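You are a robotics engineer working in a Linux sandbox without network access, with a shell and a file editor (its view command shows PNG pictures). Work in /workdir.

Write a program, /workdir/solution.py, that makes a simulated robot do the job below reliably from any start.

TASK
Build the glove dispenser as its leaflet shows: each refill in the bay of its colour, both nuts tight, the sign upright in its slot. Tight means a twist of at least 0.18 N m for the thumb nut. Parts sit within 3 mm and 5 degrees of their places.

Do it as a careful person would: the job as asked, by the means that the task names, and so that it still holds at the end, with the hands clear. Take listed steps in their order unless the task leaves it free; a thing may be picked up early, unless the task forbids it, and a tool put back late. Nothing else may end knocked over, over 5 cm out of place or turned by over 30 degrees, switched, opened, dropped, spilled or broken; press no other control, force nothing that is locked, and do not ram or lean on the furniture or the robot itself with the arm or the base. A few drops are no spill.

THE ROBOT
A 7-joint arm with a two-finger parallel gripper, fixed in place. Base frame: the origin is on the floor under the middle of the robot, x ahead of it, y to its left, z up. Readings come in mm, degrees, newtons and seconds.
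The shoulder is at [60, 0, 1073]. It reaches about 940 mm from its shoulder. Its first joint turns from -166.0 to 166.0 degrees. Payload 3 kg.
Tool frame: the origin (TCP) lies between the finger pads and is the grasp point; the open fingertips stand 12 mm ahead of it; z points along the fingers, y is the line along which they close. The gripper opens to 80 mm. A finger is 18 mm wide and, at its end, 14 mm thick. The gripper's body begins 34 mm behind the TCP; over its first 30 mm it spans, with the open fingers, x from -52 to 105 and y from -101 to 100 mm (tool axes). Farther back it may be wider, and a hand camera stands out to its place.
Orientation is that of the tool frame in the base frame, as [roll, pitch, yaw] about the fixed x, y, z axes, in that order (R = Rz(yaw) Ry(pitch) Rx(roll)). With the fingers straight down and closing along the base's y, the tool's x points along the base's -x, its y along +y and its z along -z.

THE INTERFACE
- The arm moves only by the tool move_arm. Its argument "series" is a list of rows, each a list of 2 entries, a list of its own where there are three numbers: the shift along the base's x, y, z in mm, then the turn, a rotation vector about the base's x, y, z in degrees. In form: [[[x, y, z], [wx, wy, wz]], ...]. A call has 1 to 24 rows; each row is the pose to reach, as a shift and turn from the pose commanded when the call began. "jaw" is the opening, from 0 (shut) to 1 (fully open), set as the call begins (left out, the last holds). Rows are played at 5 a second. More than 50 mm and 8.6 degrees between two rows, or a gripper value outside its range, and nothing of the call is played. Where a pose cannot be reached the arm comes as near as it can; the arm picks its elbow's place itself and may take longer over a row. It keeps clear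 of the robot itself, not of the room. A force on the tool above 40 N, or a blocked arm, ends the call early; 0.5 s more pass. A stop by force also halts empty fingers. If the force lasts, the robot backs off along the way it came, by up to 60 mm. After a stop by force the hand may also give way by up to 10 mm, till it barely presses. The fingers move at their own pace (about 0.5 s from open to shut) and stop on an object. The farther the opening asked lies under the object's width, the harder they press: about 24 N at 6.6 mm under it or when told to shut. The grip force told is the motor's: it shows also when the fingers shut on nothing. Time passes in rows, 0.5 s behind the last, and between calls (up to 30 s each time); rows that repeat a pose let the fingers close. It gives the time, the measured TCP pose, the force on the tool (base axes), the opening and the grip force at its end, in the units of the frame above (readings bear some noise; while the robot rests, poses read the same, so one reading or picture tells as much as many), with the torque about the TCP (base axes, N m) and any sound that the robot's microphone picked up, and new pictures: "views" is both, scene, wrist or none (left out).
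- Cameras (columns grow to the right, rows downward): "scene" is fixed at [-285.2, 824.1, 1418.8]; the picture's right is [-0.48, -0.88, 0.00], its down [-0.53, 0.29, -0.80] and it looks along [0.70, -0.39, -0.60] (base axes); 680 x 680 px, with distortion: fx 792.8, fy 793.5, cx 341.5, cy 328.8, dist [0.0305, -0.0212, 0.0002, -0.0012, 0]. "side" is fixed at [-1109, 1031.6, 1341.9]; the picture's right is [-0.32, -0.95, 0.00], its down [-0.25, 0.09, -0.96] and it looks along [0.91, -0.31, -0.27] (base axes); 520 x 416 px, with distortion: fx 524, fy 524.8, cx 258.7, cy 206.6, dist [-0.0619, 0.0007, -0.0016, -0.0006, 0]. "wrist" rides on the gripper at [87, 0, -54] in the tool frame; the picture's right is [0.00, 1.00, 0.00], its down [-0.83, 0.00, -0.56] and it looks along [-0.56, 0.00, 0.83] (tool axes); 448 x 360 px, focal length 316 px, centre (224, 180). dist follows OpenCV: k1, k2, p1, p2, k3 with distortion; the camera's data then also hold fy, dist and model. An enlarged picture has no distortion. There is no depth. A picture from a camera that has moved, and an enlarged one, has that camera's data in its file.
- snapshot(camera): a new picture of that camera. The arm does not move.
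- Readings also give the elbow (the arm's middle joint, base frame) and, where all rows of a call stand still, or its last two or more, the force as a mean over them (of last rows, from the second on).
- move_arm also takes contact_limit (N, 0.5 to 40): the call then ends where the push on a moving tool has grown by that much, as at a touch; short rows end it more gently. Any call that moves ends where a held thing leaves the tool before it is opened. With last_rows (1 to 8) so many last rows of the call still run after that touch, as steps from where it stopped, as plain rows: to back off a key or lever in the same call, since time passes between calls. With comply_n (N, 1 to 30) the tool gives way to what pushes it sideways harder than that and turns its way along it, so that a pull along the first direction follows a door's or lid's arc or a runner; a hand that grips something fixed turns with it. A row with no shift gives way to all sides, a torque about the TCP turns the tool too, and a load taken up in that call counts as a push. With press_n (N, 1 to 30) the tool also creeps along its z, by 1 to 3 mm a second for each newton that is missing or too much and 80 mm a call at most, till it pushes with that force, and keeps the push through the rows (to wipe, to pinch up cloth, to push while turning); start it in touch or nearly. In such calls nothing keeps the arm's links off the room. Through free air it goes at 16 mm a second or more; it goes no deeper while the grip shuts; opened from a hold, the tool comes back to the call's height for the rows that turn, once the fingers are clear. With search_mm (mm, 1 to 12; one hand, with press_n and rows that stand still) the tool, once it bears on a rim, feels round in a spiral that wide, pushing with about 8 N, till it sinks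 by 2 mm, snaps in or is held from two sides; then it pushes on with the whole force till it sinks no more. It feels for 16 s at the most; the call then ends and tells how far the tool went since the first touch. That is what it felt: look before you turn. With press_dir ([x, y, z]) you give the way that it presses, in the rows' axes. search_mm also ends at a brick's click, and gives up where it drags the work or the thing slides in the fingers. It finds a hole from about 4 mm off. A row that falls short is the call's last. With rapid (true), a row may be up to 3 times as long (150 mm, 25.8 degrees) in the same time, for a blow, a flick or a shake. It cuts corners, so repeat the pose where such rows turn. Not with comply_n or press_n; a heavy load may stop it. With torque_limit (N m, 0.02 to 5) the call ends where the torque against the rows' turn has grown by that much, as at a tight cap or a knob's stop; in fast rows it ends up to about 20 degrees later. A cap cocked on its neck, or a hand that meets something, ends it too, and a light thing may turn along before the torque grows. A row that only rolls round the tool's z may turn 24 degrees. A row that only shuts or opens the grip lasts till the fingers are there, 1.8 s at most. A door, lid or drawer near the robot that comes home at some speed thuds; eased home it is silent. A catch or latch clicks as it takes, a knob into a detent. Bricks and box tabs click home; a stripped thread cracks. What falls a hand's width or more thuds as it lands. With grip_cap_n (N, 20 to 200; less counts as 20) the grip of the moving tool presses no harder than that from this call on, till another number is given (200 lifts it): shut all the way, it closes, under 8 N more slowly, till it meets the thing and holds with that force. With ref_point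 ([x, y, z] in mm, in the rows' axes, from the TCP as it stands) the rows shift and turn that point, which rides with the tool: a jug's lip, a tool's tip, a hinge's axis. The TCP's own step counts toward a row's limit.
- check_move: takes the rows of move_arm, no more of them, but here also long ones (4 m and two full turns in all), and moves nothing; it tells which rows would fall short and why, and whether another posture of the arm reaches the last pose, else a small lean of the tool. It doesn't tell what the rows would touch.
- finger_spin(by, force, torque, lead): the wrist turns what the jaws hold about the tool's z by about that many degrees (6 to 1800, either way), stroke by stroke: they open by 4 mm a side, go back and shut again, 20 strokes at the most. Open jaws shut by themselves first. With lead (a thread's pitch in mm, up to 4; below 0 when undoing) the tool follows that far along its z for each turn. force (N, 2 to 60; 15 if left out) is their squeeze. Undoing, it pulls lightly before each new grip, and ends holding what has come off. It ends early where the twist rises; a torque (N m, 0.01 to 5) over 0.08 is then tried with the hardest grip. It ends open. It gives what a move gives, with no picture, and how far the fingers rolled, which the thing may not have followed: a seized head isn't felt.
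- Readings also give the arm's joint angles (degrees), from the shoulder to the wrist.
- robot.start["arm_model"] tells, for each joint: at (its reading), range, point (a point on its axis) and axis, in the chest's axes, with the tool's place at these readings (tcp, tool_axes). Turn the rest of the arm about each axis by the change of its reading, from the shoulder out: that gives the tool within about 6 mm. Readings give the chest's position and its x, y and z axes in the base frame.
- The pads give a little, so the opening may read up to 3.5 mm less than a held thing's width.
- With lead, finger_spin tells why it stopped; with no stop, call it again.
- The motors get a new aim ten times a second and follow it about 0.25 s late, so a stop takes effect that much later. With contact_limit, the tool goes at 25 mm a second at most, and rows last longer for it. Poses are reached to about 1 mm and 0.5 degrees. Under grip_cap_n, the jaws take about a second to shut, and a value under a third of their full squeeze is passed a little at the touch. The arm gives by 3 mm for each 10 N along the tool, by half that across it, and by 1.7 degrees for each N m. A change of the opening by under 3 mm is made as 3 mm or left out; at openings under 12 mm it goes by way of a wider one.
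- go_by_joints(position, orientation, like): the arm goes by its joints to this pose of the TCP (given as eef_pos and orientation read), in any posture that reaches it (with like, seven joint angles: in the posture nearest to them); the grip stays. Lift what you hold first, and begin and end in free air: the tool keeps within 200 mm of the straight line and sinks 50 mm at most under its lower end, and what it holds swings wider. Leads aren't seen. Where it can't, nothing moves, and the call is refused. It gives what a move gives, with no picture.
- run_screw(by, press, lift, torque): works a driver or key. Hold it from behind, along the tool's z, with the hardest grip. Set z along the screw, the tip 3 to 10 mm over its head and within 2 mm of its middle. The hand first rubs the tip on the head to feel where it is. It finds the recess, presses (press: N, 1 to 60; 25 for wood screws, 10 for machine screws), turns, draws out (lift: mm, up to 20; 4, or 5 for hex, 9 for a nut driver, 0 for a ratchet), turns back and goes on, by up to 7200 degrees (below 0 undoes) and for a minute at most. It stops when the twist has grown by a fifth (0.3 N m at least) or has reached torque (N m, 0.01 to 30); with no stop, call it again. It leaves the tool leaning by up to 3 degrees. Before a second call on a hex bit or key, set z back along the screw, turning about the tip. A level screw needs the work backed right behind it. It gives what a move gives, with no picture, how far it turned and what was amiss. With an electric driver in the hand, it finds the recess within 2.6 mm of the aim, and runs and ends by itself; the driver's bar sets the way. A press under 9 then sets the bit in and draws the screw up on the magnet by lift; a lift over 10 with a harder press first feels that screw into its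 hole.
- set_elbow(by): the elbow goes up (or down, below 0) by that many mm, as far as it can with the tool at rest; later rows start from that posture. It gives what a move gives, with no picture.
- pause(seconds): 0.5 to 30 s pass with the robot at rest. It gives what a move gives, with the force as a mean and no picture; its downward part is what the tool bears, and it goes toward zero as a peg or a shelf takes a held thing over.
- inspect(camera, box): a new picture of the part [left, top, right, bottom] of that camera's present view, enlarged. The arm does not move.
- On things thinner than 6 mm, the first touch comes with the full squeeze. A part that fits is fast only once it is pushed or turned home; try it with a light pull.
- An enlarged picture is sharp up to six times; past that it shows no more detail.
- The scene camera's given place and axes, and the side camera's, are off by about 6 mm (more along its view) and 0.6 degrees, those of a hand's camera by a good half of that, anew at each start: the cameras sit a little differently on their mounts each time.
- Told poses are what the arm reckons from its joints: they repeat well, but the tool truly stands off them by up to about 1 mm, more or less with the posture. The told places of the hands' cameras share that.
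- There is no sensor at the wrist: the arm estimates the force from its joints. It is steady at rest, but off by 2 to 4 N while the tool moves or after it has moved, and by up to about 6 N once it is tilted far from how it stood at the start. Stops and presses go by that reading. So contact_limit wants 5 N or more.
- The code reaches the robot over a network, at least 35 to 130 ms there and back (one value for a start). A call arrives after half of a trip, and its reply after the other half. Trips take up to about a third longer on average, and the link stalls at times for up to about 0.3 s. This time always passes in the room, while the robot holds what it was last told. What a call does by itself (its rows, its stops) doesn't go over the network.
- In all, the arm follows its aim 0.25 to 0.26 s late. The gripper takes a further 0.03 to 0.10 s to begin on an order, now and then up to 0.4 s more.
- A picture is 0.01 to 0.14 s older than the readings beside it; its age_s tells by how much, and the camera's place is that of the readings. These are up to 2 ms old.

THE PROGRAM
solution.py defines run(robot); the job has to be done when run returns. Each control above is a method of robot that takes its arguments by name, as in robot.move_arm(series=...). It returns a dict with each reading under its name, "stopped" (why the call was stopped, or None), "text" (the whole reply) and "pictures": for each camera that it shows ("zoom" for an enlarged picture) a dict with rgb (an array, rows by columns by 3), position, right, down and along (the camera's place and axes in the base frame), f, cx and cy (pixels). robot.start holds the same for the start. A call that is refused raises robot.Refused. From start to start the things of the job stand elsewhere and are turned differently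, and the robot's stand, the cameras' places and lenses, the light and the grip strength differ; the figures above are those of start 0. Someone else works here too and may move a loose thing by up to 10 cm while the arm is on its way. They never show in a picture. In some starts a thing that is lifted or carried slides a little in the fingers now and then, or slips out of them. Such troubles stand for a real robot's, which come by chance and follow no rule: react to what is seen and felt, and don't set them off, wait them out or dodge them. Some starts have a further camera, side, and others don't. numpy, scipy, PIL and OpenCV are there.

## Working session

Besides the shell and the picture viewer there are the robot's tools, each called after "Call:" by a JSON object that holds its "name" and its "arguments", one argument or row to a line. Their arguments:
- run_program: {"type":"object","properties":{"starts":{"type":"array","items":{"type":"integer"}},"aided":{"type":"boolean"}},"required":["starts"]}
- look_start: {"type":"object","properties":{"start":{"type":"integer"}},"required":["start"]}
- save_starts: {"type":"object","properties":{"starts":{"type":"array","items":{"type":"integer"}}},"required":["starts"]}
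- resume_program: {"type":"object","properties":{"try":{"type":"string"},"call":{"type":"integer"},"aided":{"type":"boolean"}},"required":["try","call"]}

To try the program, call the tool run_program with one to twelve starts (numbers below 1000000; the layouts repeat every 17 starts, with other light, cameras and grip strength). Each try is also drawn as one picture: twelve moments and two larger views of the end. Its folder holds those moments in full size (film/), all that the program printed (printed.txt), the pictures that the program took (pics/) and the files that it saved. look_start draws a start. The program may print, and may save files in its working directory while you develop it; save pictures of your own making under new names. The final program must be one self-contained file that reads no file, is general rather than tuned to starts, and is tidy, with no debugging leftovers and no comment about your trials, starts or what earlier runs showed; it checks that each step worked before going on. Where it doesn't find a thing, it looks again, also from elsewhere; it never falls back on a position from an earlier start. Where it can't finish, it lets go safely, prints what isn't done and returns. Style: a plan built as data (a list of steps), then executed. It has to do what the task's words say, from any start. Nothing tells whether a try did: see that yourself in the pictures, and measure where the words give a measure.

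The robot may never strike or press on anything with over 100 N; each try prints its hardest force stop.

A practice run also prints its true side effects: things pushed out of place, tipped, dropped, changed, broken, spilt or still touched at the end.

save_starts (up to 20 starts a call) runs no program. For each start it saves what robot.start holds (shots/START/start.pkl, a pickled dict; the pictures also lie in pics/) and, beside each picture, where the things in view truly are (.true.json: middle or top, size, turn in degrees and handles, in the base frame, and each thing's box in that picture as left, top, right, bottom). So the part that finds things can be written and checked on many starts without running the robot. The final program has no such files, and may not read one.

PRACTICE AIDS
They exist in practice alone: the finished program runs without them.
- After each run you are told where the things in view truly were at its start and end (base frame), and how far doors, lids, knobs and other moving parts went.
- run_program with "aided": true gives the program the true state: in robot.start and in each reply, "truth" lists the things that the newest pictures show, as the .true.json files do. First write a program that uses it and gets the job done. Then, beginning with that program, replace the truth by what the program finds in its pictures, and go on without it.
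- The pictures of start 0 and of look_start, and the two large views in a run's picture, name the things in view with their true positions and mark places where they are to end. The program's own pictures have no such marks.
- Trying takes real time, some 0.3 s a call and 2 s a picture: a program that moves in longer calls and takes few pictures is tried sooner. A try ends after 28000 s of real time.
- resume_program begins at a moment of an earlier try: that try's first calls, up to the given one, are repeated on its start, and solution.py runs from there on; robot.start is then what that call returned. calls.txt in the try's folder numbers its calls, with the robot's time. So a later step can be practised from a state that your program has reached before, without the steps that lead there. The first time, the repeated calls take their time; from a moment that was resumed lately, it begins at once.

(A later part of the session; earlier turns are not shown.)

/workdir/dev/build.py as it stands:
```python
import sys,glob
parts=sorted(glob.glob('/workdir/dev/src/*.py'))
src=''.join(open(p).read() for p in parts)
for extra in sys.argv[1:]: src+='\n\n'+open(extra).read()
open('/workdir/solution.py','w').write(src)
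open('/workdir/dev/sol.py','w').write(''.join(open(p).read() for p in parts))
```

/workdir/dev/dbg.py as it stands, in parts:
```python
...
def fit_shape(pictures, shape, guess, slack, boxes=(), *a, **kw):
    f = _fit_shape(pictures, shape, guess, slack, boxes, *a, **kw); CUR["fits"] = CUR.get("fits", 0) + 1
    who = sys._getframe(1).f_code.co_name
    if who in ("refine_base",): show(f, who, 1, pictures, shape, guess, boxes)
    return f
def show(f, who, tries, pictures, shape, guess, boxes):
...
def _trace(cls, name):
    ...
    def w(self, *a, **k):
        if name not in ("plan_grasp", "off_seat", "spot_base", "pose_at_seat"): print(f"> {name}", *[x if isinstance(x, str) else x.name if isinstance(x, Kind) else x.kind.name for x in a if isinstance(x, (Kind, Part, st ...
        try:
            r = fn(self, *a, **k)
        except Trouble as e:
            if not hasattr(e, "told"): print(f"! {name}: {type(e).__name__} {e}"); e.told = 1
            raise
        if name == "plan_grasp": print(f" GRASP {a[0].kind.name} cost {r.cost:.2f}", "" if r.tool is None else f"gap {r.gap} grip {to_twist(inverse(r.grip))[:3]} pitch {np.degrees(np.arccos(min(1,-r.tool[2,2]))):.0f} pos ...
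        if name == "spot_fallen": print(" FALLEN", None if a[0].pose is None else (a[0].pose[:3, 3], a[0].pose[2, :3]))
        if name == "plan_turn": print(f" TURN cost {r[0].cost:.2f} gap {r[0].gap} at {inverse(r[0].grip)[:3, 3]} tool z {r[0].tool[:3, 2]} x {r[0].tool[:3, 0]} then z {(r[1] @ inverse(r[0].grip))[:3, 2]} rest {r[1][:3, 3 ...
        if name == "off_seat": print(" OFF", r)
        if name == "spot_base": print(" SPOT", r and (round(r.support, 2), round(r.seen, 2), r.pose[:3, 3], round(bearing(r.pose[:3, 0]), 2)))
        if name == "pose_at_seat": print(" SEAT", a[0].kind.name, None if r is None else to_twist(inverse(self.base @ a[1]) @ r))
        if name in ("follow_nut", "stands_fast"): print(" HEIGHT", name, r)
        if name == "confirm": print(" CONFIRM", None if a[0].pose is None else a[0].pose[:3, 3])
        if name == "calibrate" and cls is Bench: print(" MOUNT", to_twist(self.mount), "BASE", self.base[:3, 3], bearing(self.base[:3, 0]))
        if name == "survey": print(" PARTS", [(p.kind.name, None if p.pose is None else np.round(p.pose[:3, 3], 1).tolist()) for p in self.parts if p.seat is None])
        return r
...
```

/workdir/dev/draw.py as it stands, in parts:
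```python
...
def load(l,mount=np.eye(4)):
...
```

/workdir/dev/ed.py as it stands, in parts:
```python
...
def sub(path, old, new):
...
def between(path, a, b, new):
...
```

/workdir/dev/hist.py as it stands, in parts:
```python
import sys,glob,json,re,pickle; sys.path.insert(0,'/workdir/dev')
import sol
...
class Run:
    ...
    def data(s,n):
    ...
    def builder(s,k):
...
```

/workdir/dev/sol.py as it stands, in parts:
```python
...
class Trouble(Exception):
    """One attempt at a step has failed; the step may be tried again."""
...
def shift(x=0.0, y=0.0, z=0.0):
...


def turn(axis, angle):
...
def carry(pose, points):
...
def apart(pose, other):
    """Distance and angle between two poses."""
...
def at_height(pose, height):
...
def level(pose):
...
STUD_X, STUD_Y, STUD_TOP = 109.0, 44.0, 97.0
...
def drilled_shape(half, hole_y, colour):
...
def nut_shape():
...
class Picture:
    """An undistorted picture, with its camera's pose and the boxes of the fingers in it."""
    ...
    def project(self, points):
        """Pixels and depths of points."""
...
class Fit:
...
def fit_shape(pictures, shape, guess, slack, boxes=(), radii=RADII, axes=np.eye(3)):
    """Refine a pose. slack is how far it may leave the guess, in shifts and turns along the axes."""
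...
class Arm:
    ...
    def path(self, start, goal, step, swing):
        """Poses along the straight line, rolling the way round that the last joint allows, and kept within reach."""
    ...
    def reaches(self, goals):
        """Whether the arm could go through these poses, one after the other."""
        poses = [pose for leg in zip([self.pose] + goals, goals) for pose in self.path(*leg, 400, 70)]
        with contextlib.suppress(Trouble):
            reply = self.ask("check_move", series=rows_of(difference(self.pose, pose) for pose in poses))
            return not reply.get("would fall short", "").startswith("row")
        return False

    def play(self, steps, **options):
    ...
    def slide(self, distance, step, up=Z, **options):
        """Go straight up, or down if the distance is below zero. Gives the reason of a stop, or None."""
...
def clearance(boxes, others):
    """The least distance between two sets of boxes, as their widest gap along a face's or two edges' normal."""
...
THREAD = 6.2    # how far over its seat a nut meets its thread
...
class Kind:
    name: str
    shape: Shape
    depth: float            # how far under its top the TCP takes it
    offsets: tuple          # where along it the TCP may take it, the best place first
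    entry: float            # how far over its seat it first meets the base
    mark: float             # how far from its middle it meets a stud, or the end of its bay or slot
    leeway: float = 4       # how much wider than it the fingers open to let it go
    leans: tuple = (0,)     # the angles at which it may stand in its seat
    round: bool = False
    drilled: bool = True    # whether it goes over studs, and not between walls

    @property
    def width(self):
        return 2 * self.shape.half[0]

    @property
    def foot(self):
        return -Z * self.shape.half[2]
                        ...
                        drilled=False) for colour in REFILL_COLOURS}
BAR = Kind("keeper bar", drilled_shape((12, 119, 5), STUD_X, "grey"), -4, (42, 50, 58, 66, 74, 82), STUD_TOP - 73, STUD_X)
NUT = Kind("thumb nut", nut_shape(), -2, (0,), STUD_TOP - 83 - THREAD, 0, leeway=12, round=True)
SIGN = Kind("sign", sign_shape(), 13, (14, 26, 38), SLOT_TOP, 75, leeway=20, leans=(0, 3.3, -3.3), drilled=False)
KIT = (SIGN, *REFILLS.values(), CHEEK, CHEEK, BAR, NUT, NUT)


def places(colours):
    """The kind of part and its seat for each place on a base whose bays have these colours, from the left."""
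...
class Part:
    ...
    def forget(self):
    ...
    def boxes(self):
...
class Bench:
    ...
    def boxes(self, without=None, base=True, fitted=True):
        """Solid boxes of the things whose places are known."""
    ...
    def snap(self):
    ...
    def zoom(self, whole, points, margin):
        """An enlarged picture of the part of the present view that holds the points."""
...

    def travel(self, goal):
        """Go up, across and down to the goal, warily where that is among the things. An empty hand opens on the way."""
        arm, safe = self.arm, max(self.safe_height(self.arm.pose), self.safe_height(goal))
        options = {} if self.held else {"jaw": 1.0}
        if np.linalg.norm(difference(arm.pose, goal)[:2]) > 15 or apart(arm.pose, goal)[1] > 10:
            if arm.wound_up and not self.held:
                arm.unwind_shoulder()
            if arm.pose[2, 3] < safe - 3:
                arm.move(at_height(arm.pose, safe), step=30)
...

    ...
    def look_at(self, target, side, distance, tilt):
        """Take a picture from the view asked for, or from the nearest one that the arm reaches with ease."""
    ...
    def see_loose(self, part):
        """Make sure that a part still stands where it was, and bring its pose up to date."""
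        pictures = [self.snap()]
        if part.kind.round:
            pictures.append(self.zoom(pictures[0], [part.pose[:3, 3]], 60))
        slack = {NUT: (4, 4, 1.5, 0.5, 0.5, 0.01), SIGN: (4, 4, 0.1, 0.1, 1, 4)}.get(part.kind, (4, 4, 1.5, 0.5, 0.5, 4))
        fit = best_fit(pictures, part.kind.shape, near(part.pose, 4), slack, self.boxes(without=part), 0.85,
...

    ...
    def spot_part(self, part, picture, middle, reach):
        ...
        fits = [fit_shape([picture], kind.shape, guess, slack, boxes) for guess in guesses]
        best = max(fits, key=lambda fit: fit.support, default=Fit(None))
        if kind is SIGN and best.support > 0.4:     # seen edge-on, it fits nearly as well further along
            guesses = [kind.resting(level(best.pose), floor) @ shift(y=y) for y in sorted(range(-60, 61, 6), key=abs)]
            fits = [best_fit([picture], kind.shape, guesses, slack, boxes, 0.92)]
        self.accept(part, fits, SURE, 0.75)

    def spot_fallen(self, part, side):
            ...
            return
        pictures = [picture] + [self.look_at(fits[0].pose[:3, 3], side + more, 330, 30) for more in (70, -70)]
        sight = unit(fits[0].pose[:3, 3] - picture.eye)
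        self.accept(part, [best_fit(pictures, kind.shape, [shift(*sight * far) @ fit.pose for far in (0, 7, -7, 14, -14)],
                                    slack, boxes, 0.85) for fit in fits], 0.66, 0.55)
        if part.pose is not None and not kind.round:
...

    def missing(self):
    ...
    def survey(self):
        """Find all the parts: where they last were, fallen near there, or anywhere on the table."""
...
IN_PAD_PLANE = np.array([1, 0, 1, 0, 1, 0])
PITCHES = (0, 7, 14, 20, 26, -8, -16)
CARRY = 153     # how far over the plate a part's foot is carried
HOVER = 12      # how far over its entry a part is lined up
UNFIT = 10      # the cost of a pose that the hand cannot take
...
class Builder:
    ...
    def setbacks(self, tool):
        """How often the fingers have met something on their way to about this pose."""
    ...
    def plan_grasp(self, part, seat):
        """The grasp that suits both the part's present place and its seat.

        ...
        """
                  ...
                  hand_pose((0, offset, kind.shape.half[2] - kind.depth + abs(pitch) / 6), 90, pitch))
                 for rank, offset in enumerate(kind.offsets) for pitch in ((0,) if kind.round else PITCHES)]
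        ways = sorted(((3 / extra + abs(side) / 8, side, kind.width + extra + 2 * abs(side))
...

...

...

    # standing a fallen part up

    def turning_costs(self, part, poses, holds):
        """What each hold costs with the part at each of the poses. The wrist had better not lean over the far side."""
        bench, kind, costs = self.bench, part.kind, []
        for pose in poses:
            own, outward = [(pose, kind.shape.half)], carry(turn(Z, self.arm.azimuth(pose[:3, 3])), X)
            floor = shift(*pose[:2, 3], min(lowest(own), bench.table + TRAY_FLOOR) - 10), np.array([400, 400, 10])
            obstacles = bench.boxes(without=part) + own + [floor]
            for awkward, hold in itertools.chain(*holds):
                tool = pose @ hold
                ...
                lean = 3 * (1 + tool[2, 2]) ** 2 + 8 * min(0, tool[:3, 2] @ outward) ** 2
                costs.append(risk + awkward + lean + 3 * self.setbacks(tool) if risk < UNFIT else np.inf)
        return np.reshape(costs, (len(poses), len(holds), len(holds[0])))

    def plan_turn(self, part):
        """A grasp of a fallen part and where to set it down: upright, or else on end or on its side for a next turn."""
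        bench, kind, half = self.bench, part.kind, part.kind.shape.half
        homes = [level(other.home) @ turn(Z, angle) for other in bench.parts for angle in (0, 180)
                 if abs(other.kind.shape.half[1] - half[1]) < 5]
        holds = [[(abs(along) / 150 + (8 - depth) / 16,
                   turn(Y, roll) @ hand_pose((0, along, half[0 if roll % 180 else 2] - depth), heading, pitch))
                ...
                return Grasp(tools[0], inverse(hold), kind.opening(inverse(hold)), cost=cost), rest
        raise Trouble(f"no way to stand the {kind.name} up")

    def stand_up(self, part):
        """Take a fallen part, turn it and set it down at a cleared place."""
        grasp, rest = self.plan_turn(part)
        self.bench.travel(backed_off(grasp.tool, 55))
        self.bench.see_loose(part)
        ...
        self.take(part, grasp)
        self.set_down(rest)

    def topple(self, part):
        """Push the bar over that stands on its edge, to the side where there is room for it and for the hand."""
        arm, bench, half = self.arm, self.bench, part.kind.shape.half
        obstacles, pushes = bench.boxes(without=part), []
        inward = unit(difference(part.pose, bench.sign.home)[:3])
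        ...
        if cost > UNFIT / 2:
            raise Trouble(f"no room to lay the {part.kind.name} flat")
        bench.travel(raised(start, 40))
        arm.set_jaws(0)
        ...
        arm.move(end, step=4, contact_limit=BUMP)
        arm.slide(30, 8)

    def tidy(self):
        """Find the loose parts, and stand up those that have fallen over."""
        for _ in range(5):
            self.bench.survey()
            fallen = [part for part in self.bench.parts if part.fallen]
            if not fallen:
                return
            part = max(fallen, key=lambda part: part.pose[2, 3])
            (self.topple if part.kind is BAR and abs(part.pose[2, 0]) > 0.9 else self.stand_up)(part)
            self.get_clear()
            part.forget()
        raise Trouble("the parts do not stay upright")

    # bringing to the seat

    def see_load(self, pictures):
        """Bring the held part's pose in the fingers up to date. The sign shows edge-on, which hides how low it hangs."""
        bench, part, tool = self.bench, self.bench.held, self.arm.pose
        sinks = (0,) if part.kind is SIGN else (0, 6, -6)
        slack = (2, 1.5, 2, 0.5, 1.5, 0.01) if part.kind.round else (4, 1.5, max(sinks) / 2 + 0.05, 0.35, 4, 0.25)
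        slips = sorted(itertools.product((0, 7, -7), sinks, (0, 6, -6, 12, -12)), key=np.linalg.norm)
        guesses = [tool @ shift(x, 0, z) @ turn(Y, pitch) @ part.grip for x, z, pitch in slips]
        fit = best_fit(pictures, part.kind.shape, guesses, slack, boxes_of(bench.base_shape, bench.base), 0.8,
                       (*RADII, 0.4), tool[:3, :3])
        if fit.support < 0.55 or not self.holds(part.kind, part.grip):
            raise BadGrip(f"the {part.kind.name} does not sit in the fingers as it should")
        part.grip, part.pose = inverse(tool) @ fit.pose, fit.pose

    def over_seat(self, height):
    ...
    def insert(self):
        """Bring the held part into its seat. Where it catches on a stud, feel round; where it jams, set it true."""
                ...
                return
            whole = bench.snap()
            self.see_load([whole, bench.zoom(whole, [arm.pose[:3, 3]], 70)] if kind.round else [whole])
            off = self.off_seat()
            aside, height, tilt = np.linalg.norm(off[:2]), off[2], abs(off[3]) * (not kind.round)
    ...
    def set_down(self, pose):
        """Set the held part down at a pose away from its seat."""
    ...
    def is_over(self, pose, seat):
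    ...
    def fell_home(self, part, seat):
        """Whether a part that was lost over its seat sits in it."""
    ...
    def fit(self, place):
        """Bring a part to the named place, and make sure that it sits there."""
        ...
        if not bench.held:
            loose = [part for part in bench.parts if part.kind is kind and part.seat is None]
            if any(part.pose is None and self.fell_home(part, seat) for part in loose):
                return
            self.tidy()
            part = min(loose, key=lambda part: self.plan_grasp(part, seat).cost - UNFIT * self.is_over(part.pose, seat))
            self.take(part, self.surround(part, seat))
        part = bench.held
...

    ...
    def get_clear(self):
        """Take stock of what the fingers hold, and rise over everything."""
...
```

View /workdir/v/n3.png

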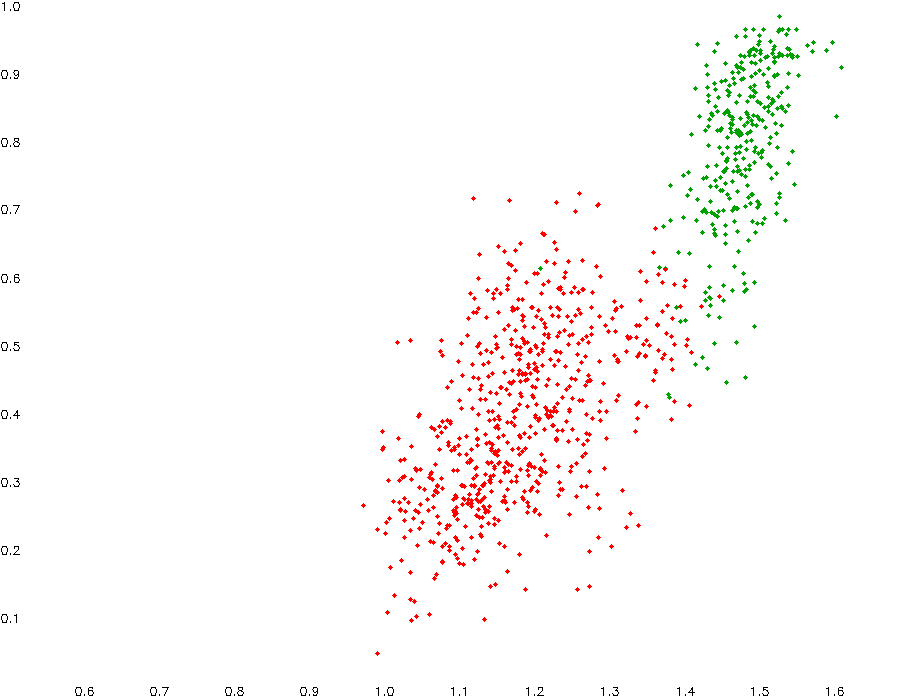

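```bash
cd /workdir && cat > /tmp/n5.py <<'E'
import sys; sys.path.insert(0,'/workdir/dev')
from hist import *
rows=pickle.load(open('/tmp/a.pkl','rb'))+pickle.load(open('/tmp/b.pkl','rb'))
bad=sorted([r for r in rows if r[3]>7 and r[6]>.75 and r[5]>.45],key=lambda r:-(r[5]+2*r[4]))[:40]
tiles=[]
for r in bad:
    R=Run(r[0]); s=R.states[min(R.states)]; pic=Picture(R.data(r[1]),s['mount'])
    u=pic.project(np.array([r[7:10]]))[0][0]
    t=cv2.getRectSubPix(pic.image,(64,64),tuple(map(float,u)))
    t=cv2.resize((255*(np.clip(t[...,::-1],0,255)/255)**.7).astype(np.uint8),None,fx=2.4,fy=2.4,interpolation=cv2.INTER_CUBIC)
    cv2.putText(t,f'{r[4]:.2f} {r[5]:.2f} {r[0][9:]}',(2,12),0,.45,(0,255,255)); tiles.append(t)
cv2.imwrite('v/n5.png',np.vstack([np.hstack(tiles[i:i+8]) for i in range(0,40,8)]))
E
python /tmp/n5.py; for s in 90 80 89; do awk '/> surround thumb nut/{f=1} /> take/{f=0} f&&/FIT/' runs/037_start$s/printed.txt | cut -c1-90; done
```

```text
 FIT70 see_loose x9 sup 0.81 col 1.00 seen 1.00 moved [ 0.88  0.44  0.64  0.23  0.36 -0.  
 FIT71 see_loose x1 sup 0.87 col 1.00 seen 1.00 moved [-0.11  0.01  0.16 -0.11  0.26 -0.  
 FIT84 see_loose x9 sup 0.84 col 1.00 seen 1.00 moved [ 0.64 -0.03  0.99  0.02  0.32  0.  
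 FIT85 see_loose x1 sup 0.85 col 1.00 seen 1.00 moved [-0.11  0.12  0.08  0.01  0.36 -0.  
 FIT66 see_loose x1 sup 0.89 col 1.00 seen 1.00 moved [ 0.3   0.27  0.37  0.01 -0.37 -0.  
 FIT67 see_loose x1 sup 0.89 col 1.00 seen 1.00 moved [-0.25 -0.04 -0.33 -0.   -0.02 -0.  
 FIT81 see_loose x1 sup 0.88 col 1.00 seen 1.00 moved [ 0.63  1.07 -0.67  0.09  0.35  0.  
 FIT82 see_loose x1 sup 0.86 col 1.00 seen 1.00 moved [-0.   -0.03  0.26 -0.17  0.14 -0.  
 FIT64 see_loose x1 sup 0.86 col 1.00 seen 1.00 moved [-0.37  1.01  0.03 -0.43  0.13  0.  
 FIT65 see_loose x1 sup 0.89 col 1.00 seen 1.00 moved [ 0.13  0.03  0.17 -0.24 -0.1   0.  
 FIT77 see_loose x9 sup 0.06 col 0.12 seen 1.00 moved [ 0.15 -0.67  0.05  0.02 -0.02  0.  
 FIT78 spot_fallen x5 sup 0.35 col 1.00 seen 1.00 moved [  0.62   0.92 -12.65   4.39  -1.0
 FIT79 spot_fallen x5 sup 0.54 col 1.00 seen 1.00 moved [  1.02   0.96 -20.47  -6.31   2.8
 FIT80 spot_fallen x5 sup 0.27 col 1.00 seen 1.00 moved [  2.53   2.73  -6.61   0.57 -17.6
 FIT81 spot_fallen x5 sup 0.23 col 0.98 seen 1.00 moved [-1.05 -0.13 -6.47 -0.53  8.67 -1.
 FIT82 spot_fallen x5 sup 0.14 col 1.00 seen 1.00 moved [  2.74   3.56 -15.6   -6.69 -11.6
 FIT83 spot_fallen x5 sup 0.18 col 1.00 seen 1.00 moved [-0.56 -1.04  6.36 -0.47 -5.84 -0.
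 FIT84 spot_fallen x5 sup 0.64 col 1.00 seen 1.00 moved [  1.59   1.2  -13.17  -1.15  -1.9
 FIT85 spot_fallen x5 sup 0.65 col 1.00 seen 1.00 moved [  2.15   1.29 -21.28  -1.35  -0.0
 FIT86 spot_fallen x5 sup 0.19 col 1.00 seen 1.00 moved [  3.86   3.24 -15.96   3.69  -5.6
 FIT87 spot_fallen x5 sup 0.30 col 0.97 seen 1.00 moved [-0.35  0.33 -0.74  0.37  2.75 -0.
 FIT88 spot_fallen x5 sup 0.33 col 0.97 seen 1.00 moved [-2.48  1.21 12.09 -0.15 -9.14 -0.
 FIT89 spot_fallen x5 sup 0.37 col 0.95 seen 0.87 moved [-3.25  2.04 -9.99  5.54  2.43 -0.
 FIT90 spot_fallen x5 sup 0.65 col 1.00 seen 1.00 moved [ -0.02   1.2  -11.95  -1.23   1.9
 FIT91 spot_fallen x5 sup 0.65 col 1.00 seen 1.00 moved [ -0.09   0.93 -20.14  -2.64   2.3
 FIT92 spot_fallen x5 sup 0.17 col 1.00 seen 1.00 moved [ 0.69 -0.32  0.88 -1.02 -2.53 -0.
 FIT93 spot_fallen x5 sup 0.37 col 0.95 seen 1.00 moved [-1.71  1.79 -4.91  3.82  4.83 -0.
 FIT94 spot_fallen x5 sup 0.30 col 0.99 seen 1.00 moved [ 0.98 -0.3   1.57  0.12 -0.92  0.
 FIT95 spot_fallen x5 sup 0.37 col 0.99 seen 0.93 moved [-3.6  -0.78 10.82 -3.67 -5.97 -0.
 FIT96 spot_fallen x5 sup 0.64 col 1.00 seen 1.00 moved [  0.09   0.64 -17.99   1.45   0.6
 FIT97 spot_fallen x5 sup 0.64 col 1.00 seen 1.00 moved [ 0.62  0.08 -9.81  0.15 -1.21  0.
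 FIT98 spot_fallen x5 sup 0.23 col 1.00 seen 1.00 moved [  6.15   3.83 -16.65  -3.53  -8.0
 FIT99 spot_fallen x5 sup 0.27 col 0.98 seen 1.00 moved [-0.16  0.    0.26 -0.31  2.16 -0.
 FIT100 spot_fallen x5 sup 0.45 col 0.89 seen 1.00 moved [ 1.59 -2.42  3.89 -1.1  -0.99 -0
 FIT101 spot_fallen x5 sup 0.33 col 0.97 seen 1.00 moved [ 1.91 -2.25  5.09 -2.09 -5.73 -0
 FIT102 spot_fallen x5 sup 0.64 col 1.00 seen 1.00 moved [ 0.85  1.24 -7.72  2.82 -1.49 -0
 FIT103 spot_fallen x5 sup 0.65 col 1.00 seen 1.00 moved [  2.41   1.15 -15.29  -1.02  -2.
 FIT104 spot_fallen x5 sup 0.18 col 1.00 seen 1.00 moved [-0.55 -0.51  0.81 -2.09  2.22 -0
 FIT105 spot_fallen x5 sup 0.38 col 0.95 seen 1.00 moved [-3.16  2.17 10.32  0.1  -3.44  0
 FIT106 spot_fallen x5 sup 0.39 col 1.00 seen 0.36 moved [  1.96  -0.49  -5.8   -8.19 -10.
 FIT107 spot_fallen x5 sup 0.26 col 1.00 seen 1.00 moved [ 0.15  0.06 -0.42  1.12 -3.41 -0
```

View /workdir/v/n5.png

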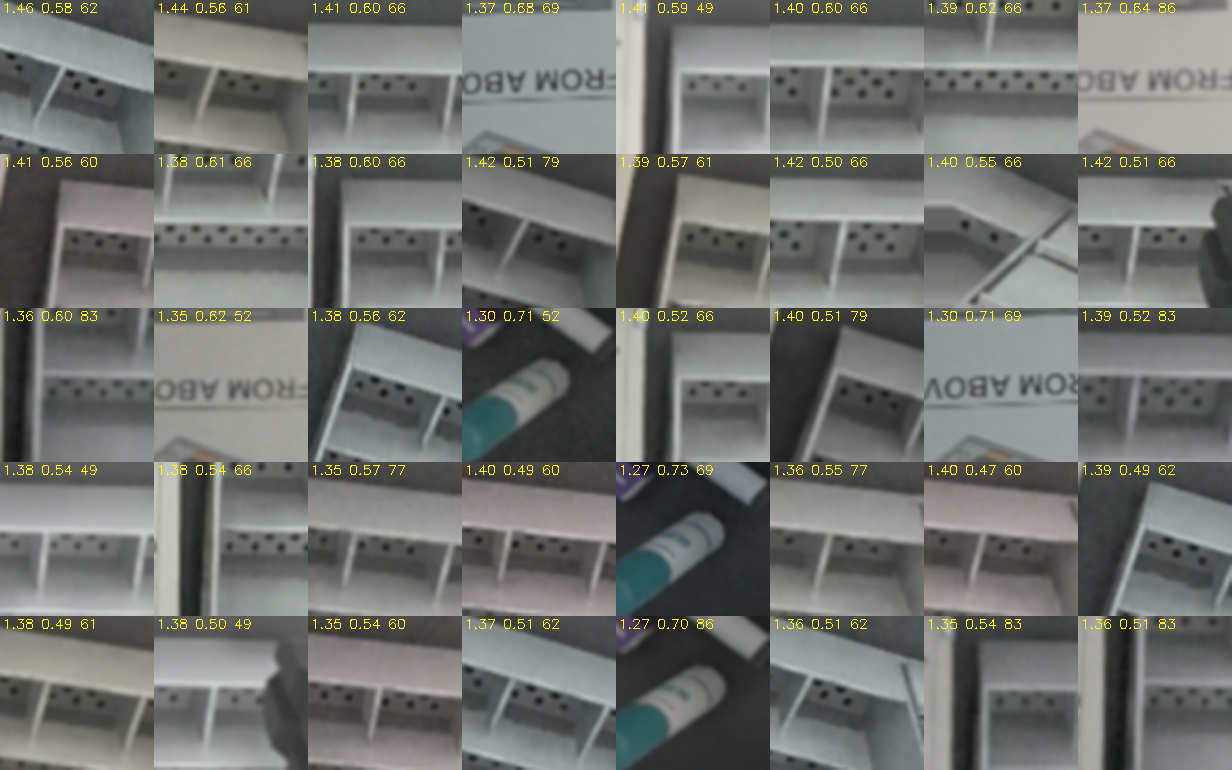

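```bash
cd /workdir && cat dev/ed.py && cat > /tmp/e1.py <<'E'
import sys; sys.path.insert(0,'/workdir/dev')
from ed import *
# nuts are judged on an enlarged picture
sub(B,'''    def travel(self, goal):''','''    def closely(self, kind, whole, pose):
        """The present view and, for a thing as small as a nut, an enlarged part of it."""
        return [whole, self.zoom(whole, [pose[:3, 3]], 60)] if kind.round else [whole]

    def travel(self, goal):''')
sub(B,'''        pictures = [self.snap()]
        if part.kind.round:
            pictures.append(self.zoom(pictures[0], [part.pose[:3, 3]], 60))
''','''        pictures = self.closely(part.kind, self.snap(), part.pose)
''')
sub(B,'''        best = max(fits, key=lambda fit: fit.support, default=Fit(None))
        if kind is SIGN''','''        best = max(fits, key=lambda fit: fit.support, default=Fit(None))
        if kind is NUT:
            likely = [fit.pose for fit in fits if fit.support > 0.38 and fit.colour > 0.75][:3]
            fits = [fit_shape([self.zoom(picture, [pose[:3, 3]], 30)], kind.shape, pose, slack, boxes) for pose in likely]
        if kind is SIGN''')
sub(B,'''        pictures = [picture] + [self.look_at(fits[0].pose[:3, 3], side + more, 330, 30) for more in (70, -70)]
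''','''        pictures = [picture]
        for more in (70, -70):
            pictures += self.closely(kind, self.look_at(fits[0].pose[:3, 3], side + more, 330, 30), fits[0].pose)
''')
sub(G,'''            whole = bench.snap()
            self.see_load([whole, bench.zoom(whole, [arm.pose[:3, 3]], 70)] if kind.round else [whole])
''','''            self.see_load(bench.closely(kind, bench.snap(), arm.pose))
''')
# pitches by kind
sub(K,'''    leans: tuple = (0,)     # the angles at which it may stand in its seat
''','''    leans: tuple = (0,)     # the angles at which it may stand in its seat
    pitches: tuple = (0, 7, 14, 20, 26, -8, -16)    # how the hand may be pitched to take it
''')
sub(K,'''BAR = Kind("keeper bar", drilled_shape((12, 119, 5), STUD_X, "grey"), -4, (42, 50, 58, 66, 74, 82), STUD_TOP - 73, STUD_X)
NUT = Kind("thumb nut", nut_shape(), -2, (0,), STUD_TOP - 83 - THREAD, 0, leeway=12, round=True)
''','''BAR = Kind("keeper bar", drilled_shape((12, 119, 5), STUD_X, "grey"), -4, (42, 50, 58, 66, 74, 82), STUD_TOP - 73,
           STUD_X, pitches=(0, 7, 14, 20, -8, -16))
NUT = Kind("thumb nut", nut_shape(), -2, (0,), STUD_TOP - 83 - THREAD, 0, leeway=12,
           pitches=(0, 12, 20, -12, -24, -36), round=True)
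''')
sub(G,'''PITCHES = (0, 7, 14, 20, 26, -8, -16)
''','')
sub(G,'''for pitch in ((0,) if kind.round else PITCHES)]''','''for pitch in kind.pitches]''')
E
python /tmp/e1.py; python dev/build.py; cat dev/gp.py | head -40
```

```text
D,K,B,G,H,V,S,A=[f'/workdir/dev/src/{n}.py' for n in ('d_arm','e_kit','f_bench','g_build','h_plan','c_vision','b_shapes','a_geometry')]
def sub(path, old, new):
    s=open(path).read()
    assert s.count(old)==1, (path, old, s.count(old))
    open(path,'w').write(s.replace(old,new))
def between(path, a, b, new):
    s=open(path).read(); i=s.index(a); j=s.index(b,i) if b else len(s)
    open(path,'w').write(s[:i]+new+s[j:])
from hist import *
import sol, time
RUNS={}
for d in sorted(glob.glob('/workdir/runs/02[2356]_start*')):
    RUNS[int(d.split('start')[1])%17]=d.split('/')[-1]
def plans(name):
    r=Run(name); k=min(k for k,s in r.states.items() if s['who']=='see_loose'); b=r.builder(k); be=b.bench
    out=[]
    for step in PLAN:
        if step.action!='fit': continue
        kind,seat=places(be.colours)[step.thing]
        loose=[p for p in be.parts if p.kind is kind and p.seat is None]
        g,p=min(((b.plan_grasp(p,seat),p) for p in loose),key=lambda e:e[0].cost)
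        if g.tool is None: out.append(f'{step.thing[:7]} NONE'); be.book(p,seat); continue
        h=inverse(g.grip)
        out.append(f'{g.cost:.1f}/g{g.gap:.0f}/o{h[1,3]:.0f}/p{np.degrees(np.arccos(min(1,-g.tool[2,2]))):.0f}')
        be.book(p,g.seat if kind is not NUT else raised(g.seat,-THREAD))
    return out
if __name__=='__main__':
    for l in range(17): print(l,RUNS[l],' '.join(plans(RUNS[l])),flush=True)
```

```bash
cd /workdir && cat > /tmp/e2.py <<'E'
import sys; sys.path.insert(0,'/workdir/dev')
from ed import *
sub(G,'''            obstacles = bench.boxes(without=part) + own + [floor]
''','''            obstacles = others + own + [floor]
            crowding = 4 * max(0, 1 - clearance(own, others) / 25)
''')
sub(G,'''        bench, kind, costs = self.bench, part.kind, []
''','''        bench, kind, others, costs = self.bench, part.kind, self.bench.boxes(without=part), []
''')
sub(G,'''costs.append(risk + awkward + lean + 3 * self.setbacks(tool) if risk < UNFIT else np.inf)''',
 '''costs.append(risk + awkward + lean + crowding + 3 * self.setbacks(tool) if risk < UNFIT else np.inf)''')
sub(G,'''    def plan_turn(self, part):
        """A grasp of a fallen part and where to set it down: upright, or else on end or on its side for a next turn."""
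        bench, kind, half = self.bench, part.kind, part.kind.shape.half
        homes = [level(other.home) @ turn(Z, angle) for other in bench.parts for angle in (0, 180)
                 if abs(other.kind.shape.half[1] - half[1]) < 5]
''','''    def plan_turn(self, part, away):
        """A grasp of a part and where to set it down: upright, or else on end or on its side for a next turn.

        It goes to a place that has been cleared and, if a pose to keep away from is given, further off that.
        """
        bench, kind, half = self.bench, part.kind, part.kind.shape.half
        homes = [level(other.home) @ turn(Z, angle) for other in bench.parts for angle in (0, 180)
                 if abs(other.kind.shape.half[1] - half[1]) < 5
                 and (away is None or apart(other.home, away)[0] > apart(part.pose, away)[0] + 20)]
''')
sub(G,'''        raise Trouble(f"no way to stand the {kind.name} up")

    def stand_up(self, part):
        """Take a fallen part, turn it and set it down at a cleared place."""
        grasp, rest = self.plan_turn(part)
''','''        return None, None

    def stand_up(self, part, away):
        """Take a part, turn it and set it down at a cleared place. Gives whether there was a way to."""
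        grasp, rest = self.plan_turn(part, away)
        if not grasp:
            return False
''')
sub(G,'''        self.set_down(rest)

    def topple(self, part):
        """Push the bar over that stands on its edge, to the side where there is room for it and for the hand."""
''','''        self.set_down(rest)
        return True

    def topple(self, part):
        """Push the bar over that stands on its edge, to the side with more room. Gives whether there was enough."""
''')
sub(G,'''            raise Trouble(f"no room to lay the {part.kind.name} flat")
''','''            return False
''')
between(G,'''        arm.slide(30, 8)

    def tidy(self):''','''    # bringing to the seat''','''        arm.slide(30, 8)
        return True

    def rearrange(self, parts, away=None):
        """Set right, or move away, the first of the parts that there is room for. Gives whether there was one."""
        for part in parts:
            if self.topple(part) if part.kind is BAR and abs(part.pose[2, 0]) > 0.9 else self.stand_up(part, away):
                self.get_clear()
                part.forget()
                return True
        return False

    def choose(self, kind, seat):
        """A loose part of a kind that can be taken. Fallen parts are first stood up, and room is made if need be."""
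        for _ in range(8):
            self.bench.survey()
            loose = sorted((part for part in self.bench.parts if part.seat is None), key=lambda part: -part.pose[2, 3])
            if self.rearrange(part for part in loose if part.fallen):
                continue
            costs = {part: UNFIT if part.fallen else self.plan_grasp(part, seat).cost
                     for part in loose if part.kind is kind}
            wanted = min(costs, key=lambda part: costs[part] - UNFIT * self.is_over(part.pose, seat))
            if costs[wanted] < UNFIT:
                return wanted
            gaps = {part: apart(part.pose, wanted.pose)[0] for part in loose if not part.fallen}
            if not self.rearrange((part for part in sorted(gaps, key=gaps.get) if gaps[part] < 140), wanted.pose):
                break
        raise Trouble(f"no room to take the {kind.name}")

''')
sub(G,'''            loose = [part for part in bench.parts if part.kind is kind and part.seat is None]
            if any(part.pose is None and self.fell_home(part, seat) for part in loose):
                return
            self.tidy()
            part = min(loose, key=lambda part: self.plan_grasp(part, seat).cost - UNFIT * self.is_over(part.pose, seat))
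''','''            if any(part.kind is kind and self.fell_home(part, seat) for part in bench.missing()):
                return
            part = self.choose(kind, seat)
''')
sub(G,"    # standing a fallen part up\n","    # standing fallen parts up and making room\n")
sub('/workdir/dev/dbg.py','''if name == "plan_turn": print(''','''if name == "plan_turn" and not r[0]: print(" TURN none")
        elif name == "plan_turn": print(''')
sub('/workdir/dev/dbg.py','''    if who in ("refine_base",): show(f, who, 1, pictures, shape, guess, boxes)''','''    if who in ("refine_base",): show(f, who, 1, pictures, shape, guess, boxes)
    if shape is NUT.shape and len(pictures) == 1 and pictures[0].focus > 400 and not a: print(f" NUTZOOM sup {f.support:.2f} col {f.colour:.2f} seen {f.seen:.2f} at {f.pose[:3, 3]} pic {pictures[0].n}")''')
E
python /tmp/e2.py; python dev/build.py; cat dev/ft2.py; cat > /tmp/n6.py <<'E'
import sys,time; sys.path.insert(0,'/workdir/dev')
from hist import *
r=Run('037_start89'); k=max(r.states); b=r.builder(k); be=b.bench
nut=[p for p in be.parts if p.kind is NUT and p.seat is None][0]
seat=places(be.colours)['right thumb nut'][1]
for y in (40,60,81,100):
  out=[]
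  for x in (-50,-40,-30,-22,22,30,35,42.6,50):
    nut.pose=at_height(shift(*carry(be.sign.pose,[x,y,0])),731.5)
    t=time.time(); g=b.plan_grasp(nut,seat)
    out.append('--' if g.tool is None else f'{g.cost:.1f}/p{np.degrees(np.arcsin(-g.tool[2,0])):.0f}')
  print(y,out,round(time.time()-t,1))
E
python /tmp/n6.py
```

```text
from hist import *
import time
CASES=[('027_start0',13,'cheek'),('027_start0',32,'blue refill'),('027_start1',36,'green refill'),('027_start10',14,'cheek'),('027_start11',13,'cheek'),('027_start2',13,'cheek'),('027_start2',39,'blue refill'),('027_start3',13,'cheek'),('027_start3',50,'green refill'),('027_start4',48,'orange refill'),('027_start5',13,'cheek'),('027_start7',14,'cheek'),('027_start8',14,'cheek'),('027_start9',13,'cheek')]
def setup(name,k,nm):
    r=Run(name); b=r.builder(k); be=b.bench
    part=[p for p in be.parts if p.kind.name==nm and p.pose is None and p.seat is None][0]
    part.pose=max((r.states[k]['result']@f for f in part.kind.flips),key=lambda p:p[2,2])
    for p in be.parts:
        if p.pose is None: p.pose=p.last
    return b,part
if __name__=='__main__':
  for c in CASES:
    b,part=setup(*c); n=[0]
    def reaches(g): n[0]+=1; return True
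    b.arm.reaches=reaches
    t=time.time()
    try:
        g,rest=b.plan_turn(part); print(c,'up',part.pose[2,:3],'rel',(inverse(b.bench.base)@part.pose)[:3,3],'cost %.1f'%g.cost,'toolz',g.tool[:3,2],'rest',rest[2,:3],'%.1fs'%(time.time()-t))
    except Trouble as e: print(c,'up',part.pose[2,:3],'rel',(inverse(b.bench.base)@part.pose)[:3,3],e)
40 ['2.1/p20', '--', '--', '--', '--', '--', '--', '3.9/p20', '2.0/p20'] 0.6
60 ['2.1/p20', '--', '--', '--', '--', '--', '--', '3.9/p20', '1.9/p20'] 0.6
81 ['1.3/p12', '2.8/p20', '--', '--', '--', '--', '3.5/p20', '2.1/p20', '1.5/p12'] 0.5
100 ['0.9/p-0', '1.0/p-12', '1.8/p20', '2.5/p-24', '2.6/p20', '1.9/p20', '1.3/p12', '1.2/p12', '1.1/p12'] 0.3
```

```bash
cd /workdir && echo 'del PLAN[3:]' > /tmp/short.py && python dev/build.py dev/dbg.py /tmp/short.py && sed -n 625,640p runs/037_start89/printed.txt | cut -c1-170; grep -n -E "^>|^!|FIT1[0-9] |FIT[0-9] |FALLEN|TURN" runs/037_start87/printed.txt | cut -c1-150 | head -50
```

```text
 PARTS [('sign', [718.2, 300.1, 791.5]), ('thumb nut', [613.3, 232.5, 730.6])]
 GRASP thumb nut cost 1.99 gap 44.0 grip [-0.   0.   9.5] pitch 0 posture [192.02  32.79] [258.25 -83.58]
> surround thumb nut
 GRASP thumb nut cost 1.99 gap 44.0 grip [-0.   0.   9.5] pitch 0 posture [192.02  32.79] [258.25 -83.58]
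  #494 t738 move_a 10 [[60.9, -340.2, -86.8], [-2.3, -8.2, 11.8]] {'jaw': 1.0} -> [613.6, 232.0, 893.0] F[0.7, -1.2, -0.3] g80.1/0.0 q[26, 22, -3, 116, 2, 42, 31] 
  #495 t743 move_a 4 [[-0.3, 0.5, -92.9], [-0.3, -0.2, 0.1]] {'jaw': 1.0, 'contact_limit': 12} -> [613.0, 232.4, 800.8] F[2.2, -0.5, 0.2] g80.1/0.0 q[26, 33, -3, 116, 2, 
  #496 t744 pause   {'seconds': 0.5} -> [613.0, 232.4, 800.9] F[2.2, -0.5, 0.3] g80.1/0.1 q[26, 33, -3, 116, 2, 32, 31] 
 FIT77 see_loose x9 sup 0.06 col 0.12 seen 1.00 moved [ 0.15 -0.67  0.05  0.02 -0.02  0.  ] at [613.4  231.85 730.68] yaw -0.00 pics [497, 498]
! surround: Trouble the thumb nut is not where it was
> recover
  #499 t746 pause   {'seconds': 0.5} -> [613.0, 232.4, 800.9] F[2.2, -0.4, 0.3] g80.1/0.1 q[26, 33, -3, 116, 2, 32, 31] 
  #500 t749 move_a 12 [[0.0, 0.0, 91.1], [0.0, 0.0, 0.0]]  -> [612.5, 232.9, 891.3] F[1.2, -0.6, -1.3] g80.1/0.1 q[26, 22, -3, 116, 2, 41, 32] 
> fit right thumb nut
> survey
  #501 t750 move_a 6 [[45.1, 38.6, 130.7], [-1.7, 14.5, 34.1]] {'jaw': 1.0} -> [658.1, 271.7, 1022.2] F[2.8, -0.2, -0.8] g80.1/0.1 q[22, 31, 3, 79, -1, 84, 1] 
  #502 t751 pause   {'seconds': 0.5} -> [658.1, 271.7, 1022.3] F[2.8, -0.1, -0.7] g80.1/0.1 q[22, 31, 3, 79, -1, 84, 1] 
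2:> find_base
5:> calibrate
23: FIT0 calibrate x5 sup 1.00 col 0.50 seen 0.50 moved [ 0.12 -0.96 -1.34 -0.   -0.    0.  ] at [444.75 465.65 952.03] yaw 36.30 pics [21, 22]
25:> survey
32:> confirm sign
36:> confirm thumb nut
41:> confirm thumb nut
52:> fit left cheek
53:> survey
57:> surround cheek
62: FIT1 see_loose x1 sup 1.00 col 1.00 seen 1.00 moved [ 0.73 -0.55  0.47  0.04 -0.05 -0.05] at [204.56 652.9  760.16] yaw 133.98 pics [52]
66: FIT2 see_loose x1 sup 1.00 col 1.00 seen 0.96 moved [-0.14  0.11 -0.08  0.03  0.02 -0.02] at [204.57 652.72 760.08] yaw 133.96 pics [55]
71:> take cheek
74:> line_up
78:! line_up: Trouble stopped in row 16: the held thing left the tool; the commanded pose is now the measured one
79:> recover
84:> fit left cheek
85:> survey
89:> confirm sign
93:> confirm thumb nut
98:> confirm thumb nut
110:> spot_fallen cheek
117: FIT3 spot_fallen x5 sup 0.83 col 1.00 seen 1.00 moved [-1.15 -0.63 -0.82 -0.5   1.15 -0.35] at [370.42 470.43 754.3 ] yaw 117.72 pics [95, 98, 10
118: FIT4 spot_fallen x5 sup 0.83 col 1.00 seen 1.00 moved [-0.71  0.51  0.85 -0.53 -1.27  0.16] at [370.41 470.42 754.32] yaw 117.88 pics [95, 98, 10
119: FIT5 spot_fallen x5 sup 0.60 col 1.00 seen 1.00 moved [ 1.55 -0.47  0.22 -0.36  3.67 -0.84] at [224.59 629.97 738.77] yaw 156.20 pics [95, 98, 10
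120: FIT6 spot_fallen x5 sup 0.79 col 1.00 seen 1.00 moved [ 1.45  0.23 -0.87 -0.06  9.94  1.47] at [370.42 470.22 755.  ] yaw 82.81 pics [95, 98, 101
121: FIT7 spot_fallen x5 sup 0.55 col 1.00 seen 1.00 moved [ 0.91  0.5  -2.03  0.03  1.22 -5.55] at [373.19 469.81 741.59] yaw -32.29 pics [95, 98, 10
122: FIT8 spot_fallen x5 sup 0.70 col 1.00 seen 1.00 moved [ 1.59  0.63 -1.06 -0.36 -0.67  1.14] at [222.83 632.49 733.72] yaw -43.36 pics [95, 98, 10
123: FALLEN (array([370.42, 470.43, 754.3 ]), array([ 1.  , -0.06,  0.03]))
124:> spot_fallen cheek
133: FIT9 spot_fallen x5 sup 0.80 col 1.00 seen 1.00 moved [ 0.83  0.51 -0.4   0.19  0.05  0.08] at [222.99 632.51 733.12] yaw -163.05 pics [105, 108,
134: FIT10 spot_fallen x5 sup 0.45 col 1.00 seen 1.00 moved [11.59 -0.35 -5.11  0.   10.08 -1.11] at [222.01 633.97 730.87] yaw 128.30 pics [105, 108,
135: FIT11 spot_fallen x5 sup 0.80 col 1.00 seen 1.00 moved [ 0.47  0.31  0.11  0.99 -4.21  0.56] at [222.98 632.51 733.13] yaw -163.76 pics [105, 108
136: FIT12 spot_fallen x5 sup 0.80 col 1.00 seen 1.00 moved [-0.94  0.3   0.27  0.   -1.13 -1.02] at [222.99 632.5  733.13] yaw -166.56 pics [105, 108
137: FIT13 spot_fallen x5 sup 0.39 col 0.99 seen 0.96 moved [ 0.19 -0.01 -0.09 -0.2   1.41  0.3 ] at [335.91 464.12 807.24] yaw -25.24 pics [105, 108,
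138: FIT14 spot_fallen x5 sup 0.63 col 0.88 seen 0.90 moved [-0.01 -0.09 -0.02  0.04 -0.01  0.04] at [344.97 457.42 873.91] yaw 133.27 pics [105, 108,
139: FALLEN (array([222.99, 632.5 , 733.13]), array([ 1., -0.,  0.]))
141:> stand_up cheek
142:> plan_turn cheek
144: TURN cost 12.94 gap 80.0 at [  1. -50.   0.] tool z [ 0.67 -0.49 -0.55] x [ 0.42 -0.35  0.83] then z [-0.35  0.36 -0.87] rest [260.28 594.13 783.
148: FIT15 see_loose x1 sup 0.98 col 1.00 seen 1.00 moved [-0.68  0.62  0.2  -0.57 -0.1  -0.41] at [371.01 470.25 753.58] yaw -63.70 pics [117]
157:> take cheek
160:> set_down
166:> let_go
171:> survey
174:> spot_fallen cheek
181: FIT16 spot_fallen x1 sup 0.87 col 1.00 seen 1.00 moved [ 0.08  0.17  0.84 -0.58 -0.14  0.03] at [259.27 593.02 783.97] yaw 134.49 pics [141, 144,
182: FIT17 spot_fallen x5 sup 0.47 col 1.00 seen 1.00 moved [ 6.4   0.39 -1.05 -0.01  3.58  0.7 ] at [342.45 488.25 745.77] yaw -41.35 pics [141, 144,
183: FIT18 spot_fallen x1 sup 0.87 col 1.00 seen 1.00 moved [-0.04  1.72  0.53 -0.85 -0.12  0.08] at [259.27 593.02 783.97] yaw 134.49 pics [141, 144,
184: FIT19 spot_fallen x5 sup 0.46 col 1.00 seen 0.97 moved [11.61  2.03 -3.63 -0.36 -5.73 -0.46] at [344.75 488.71 742.14] yaw -47.78 pics [141, 144,
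```

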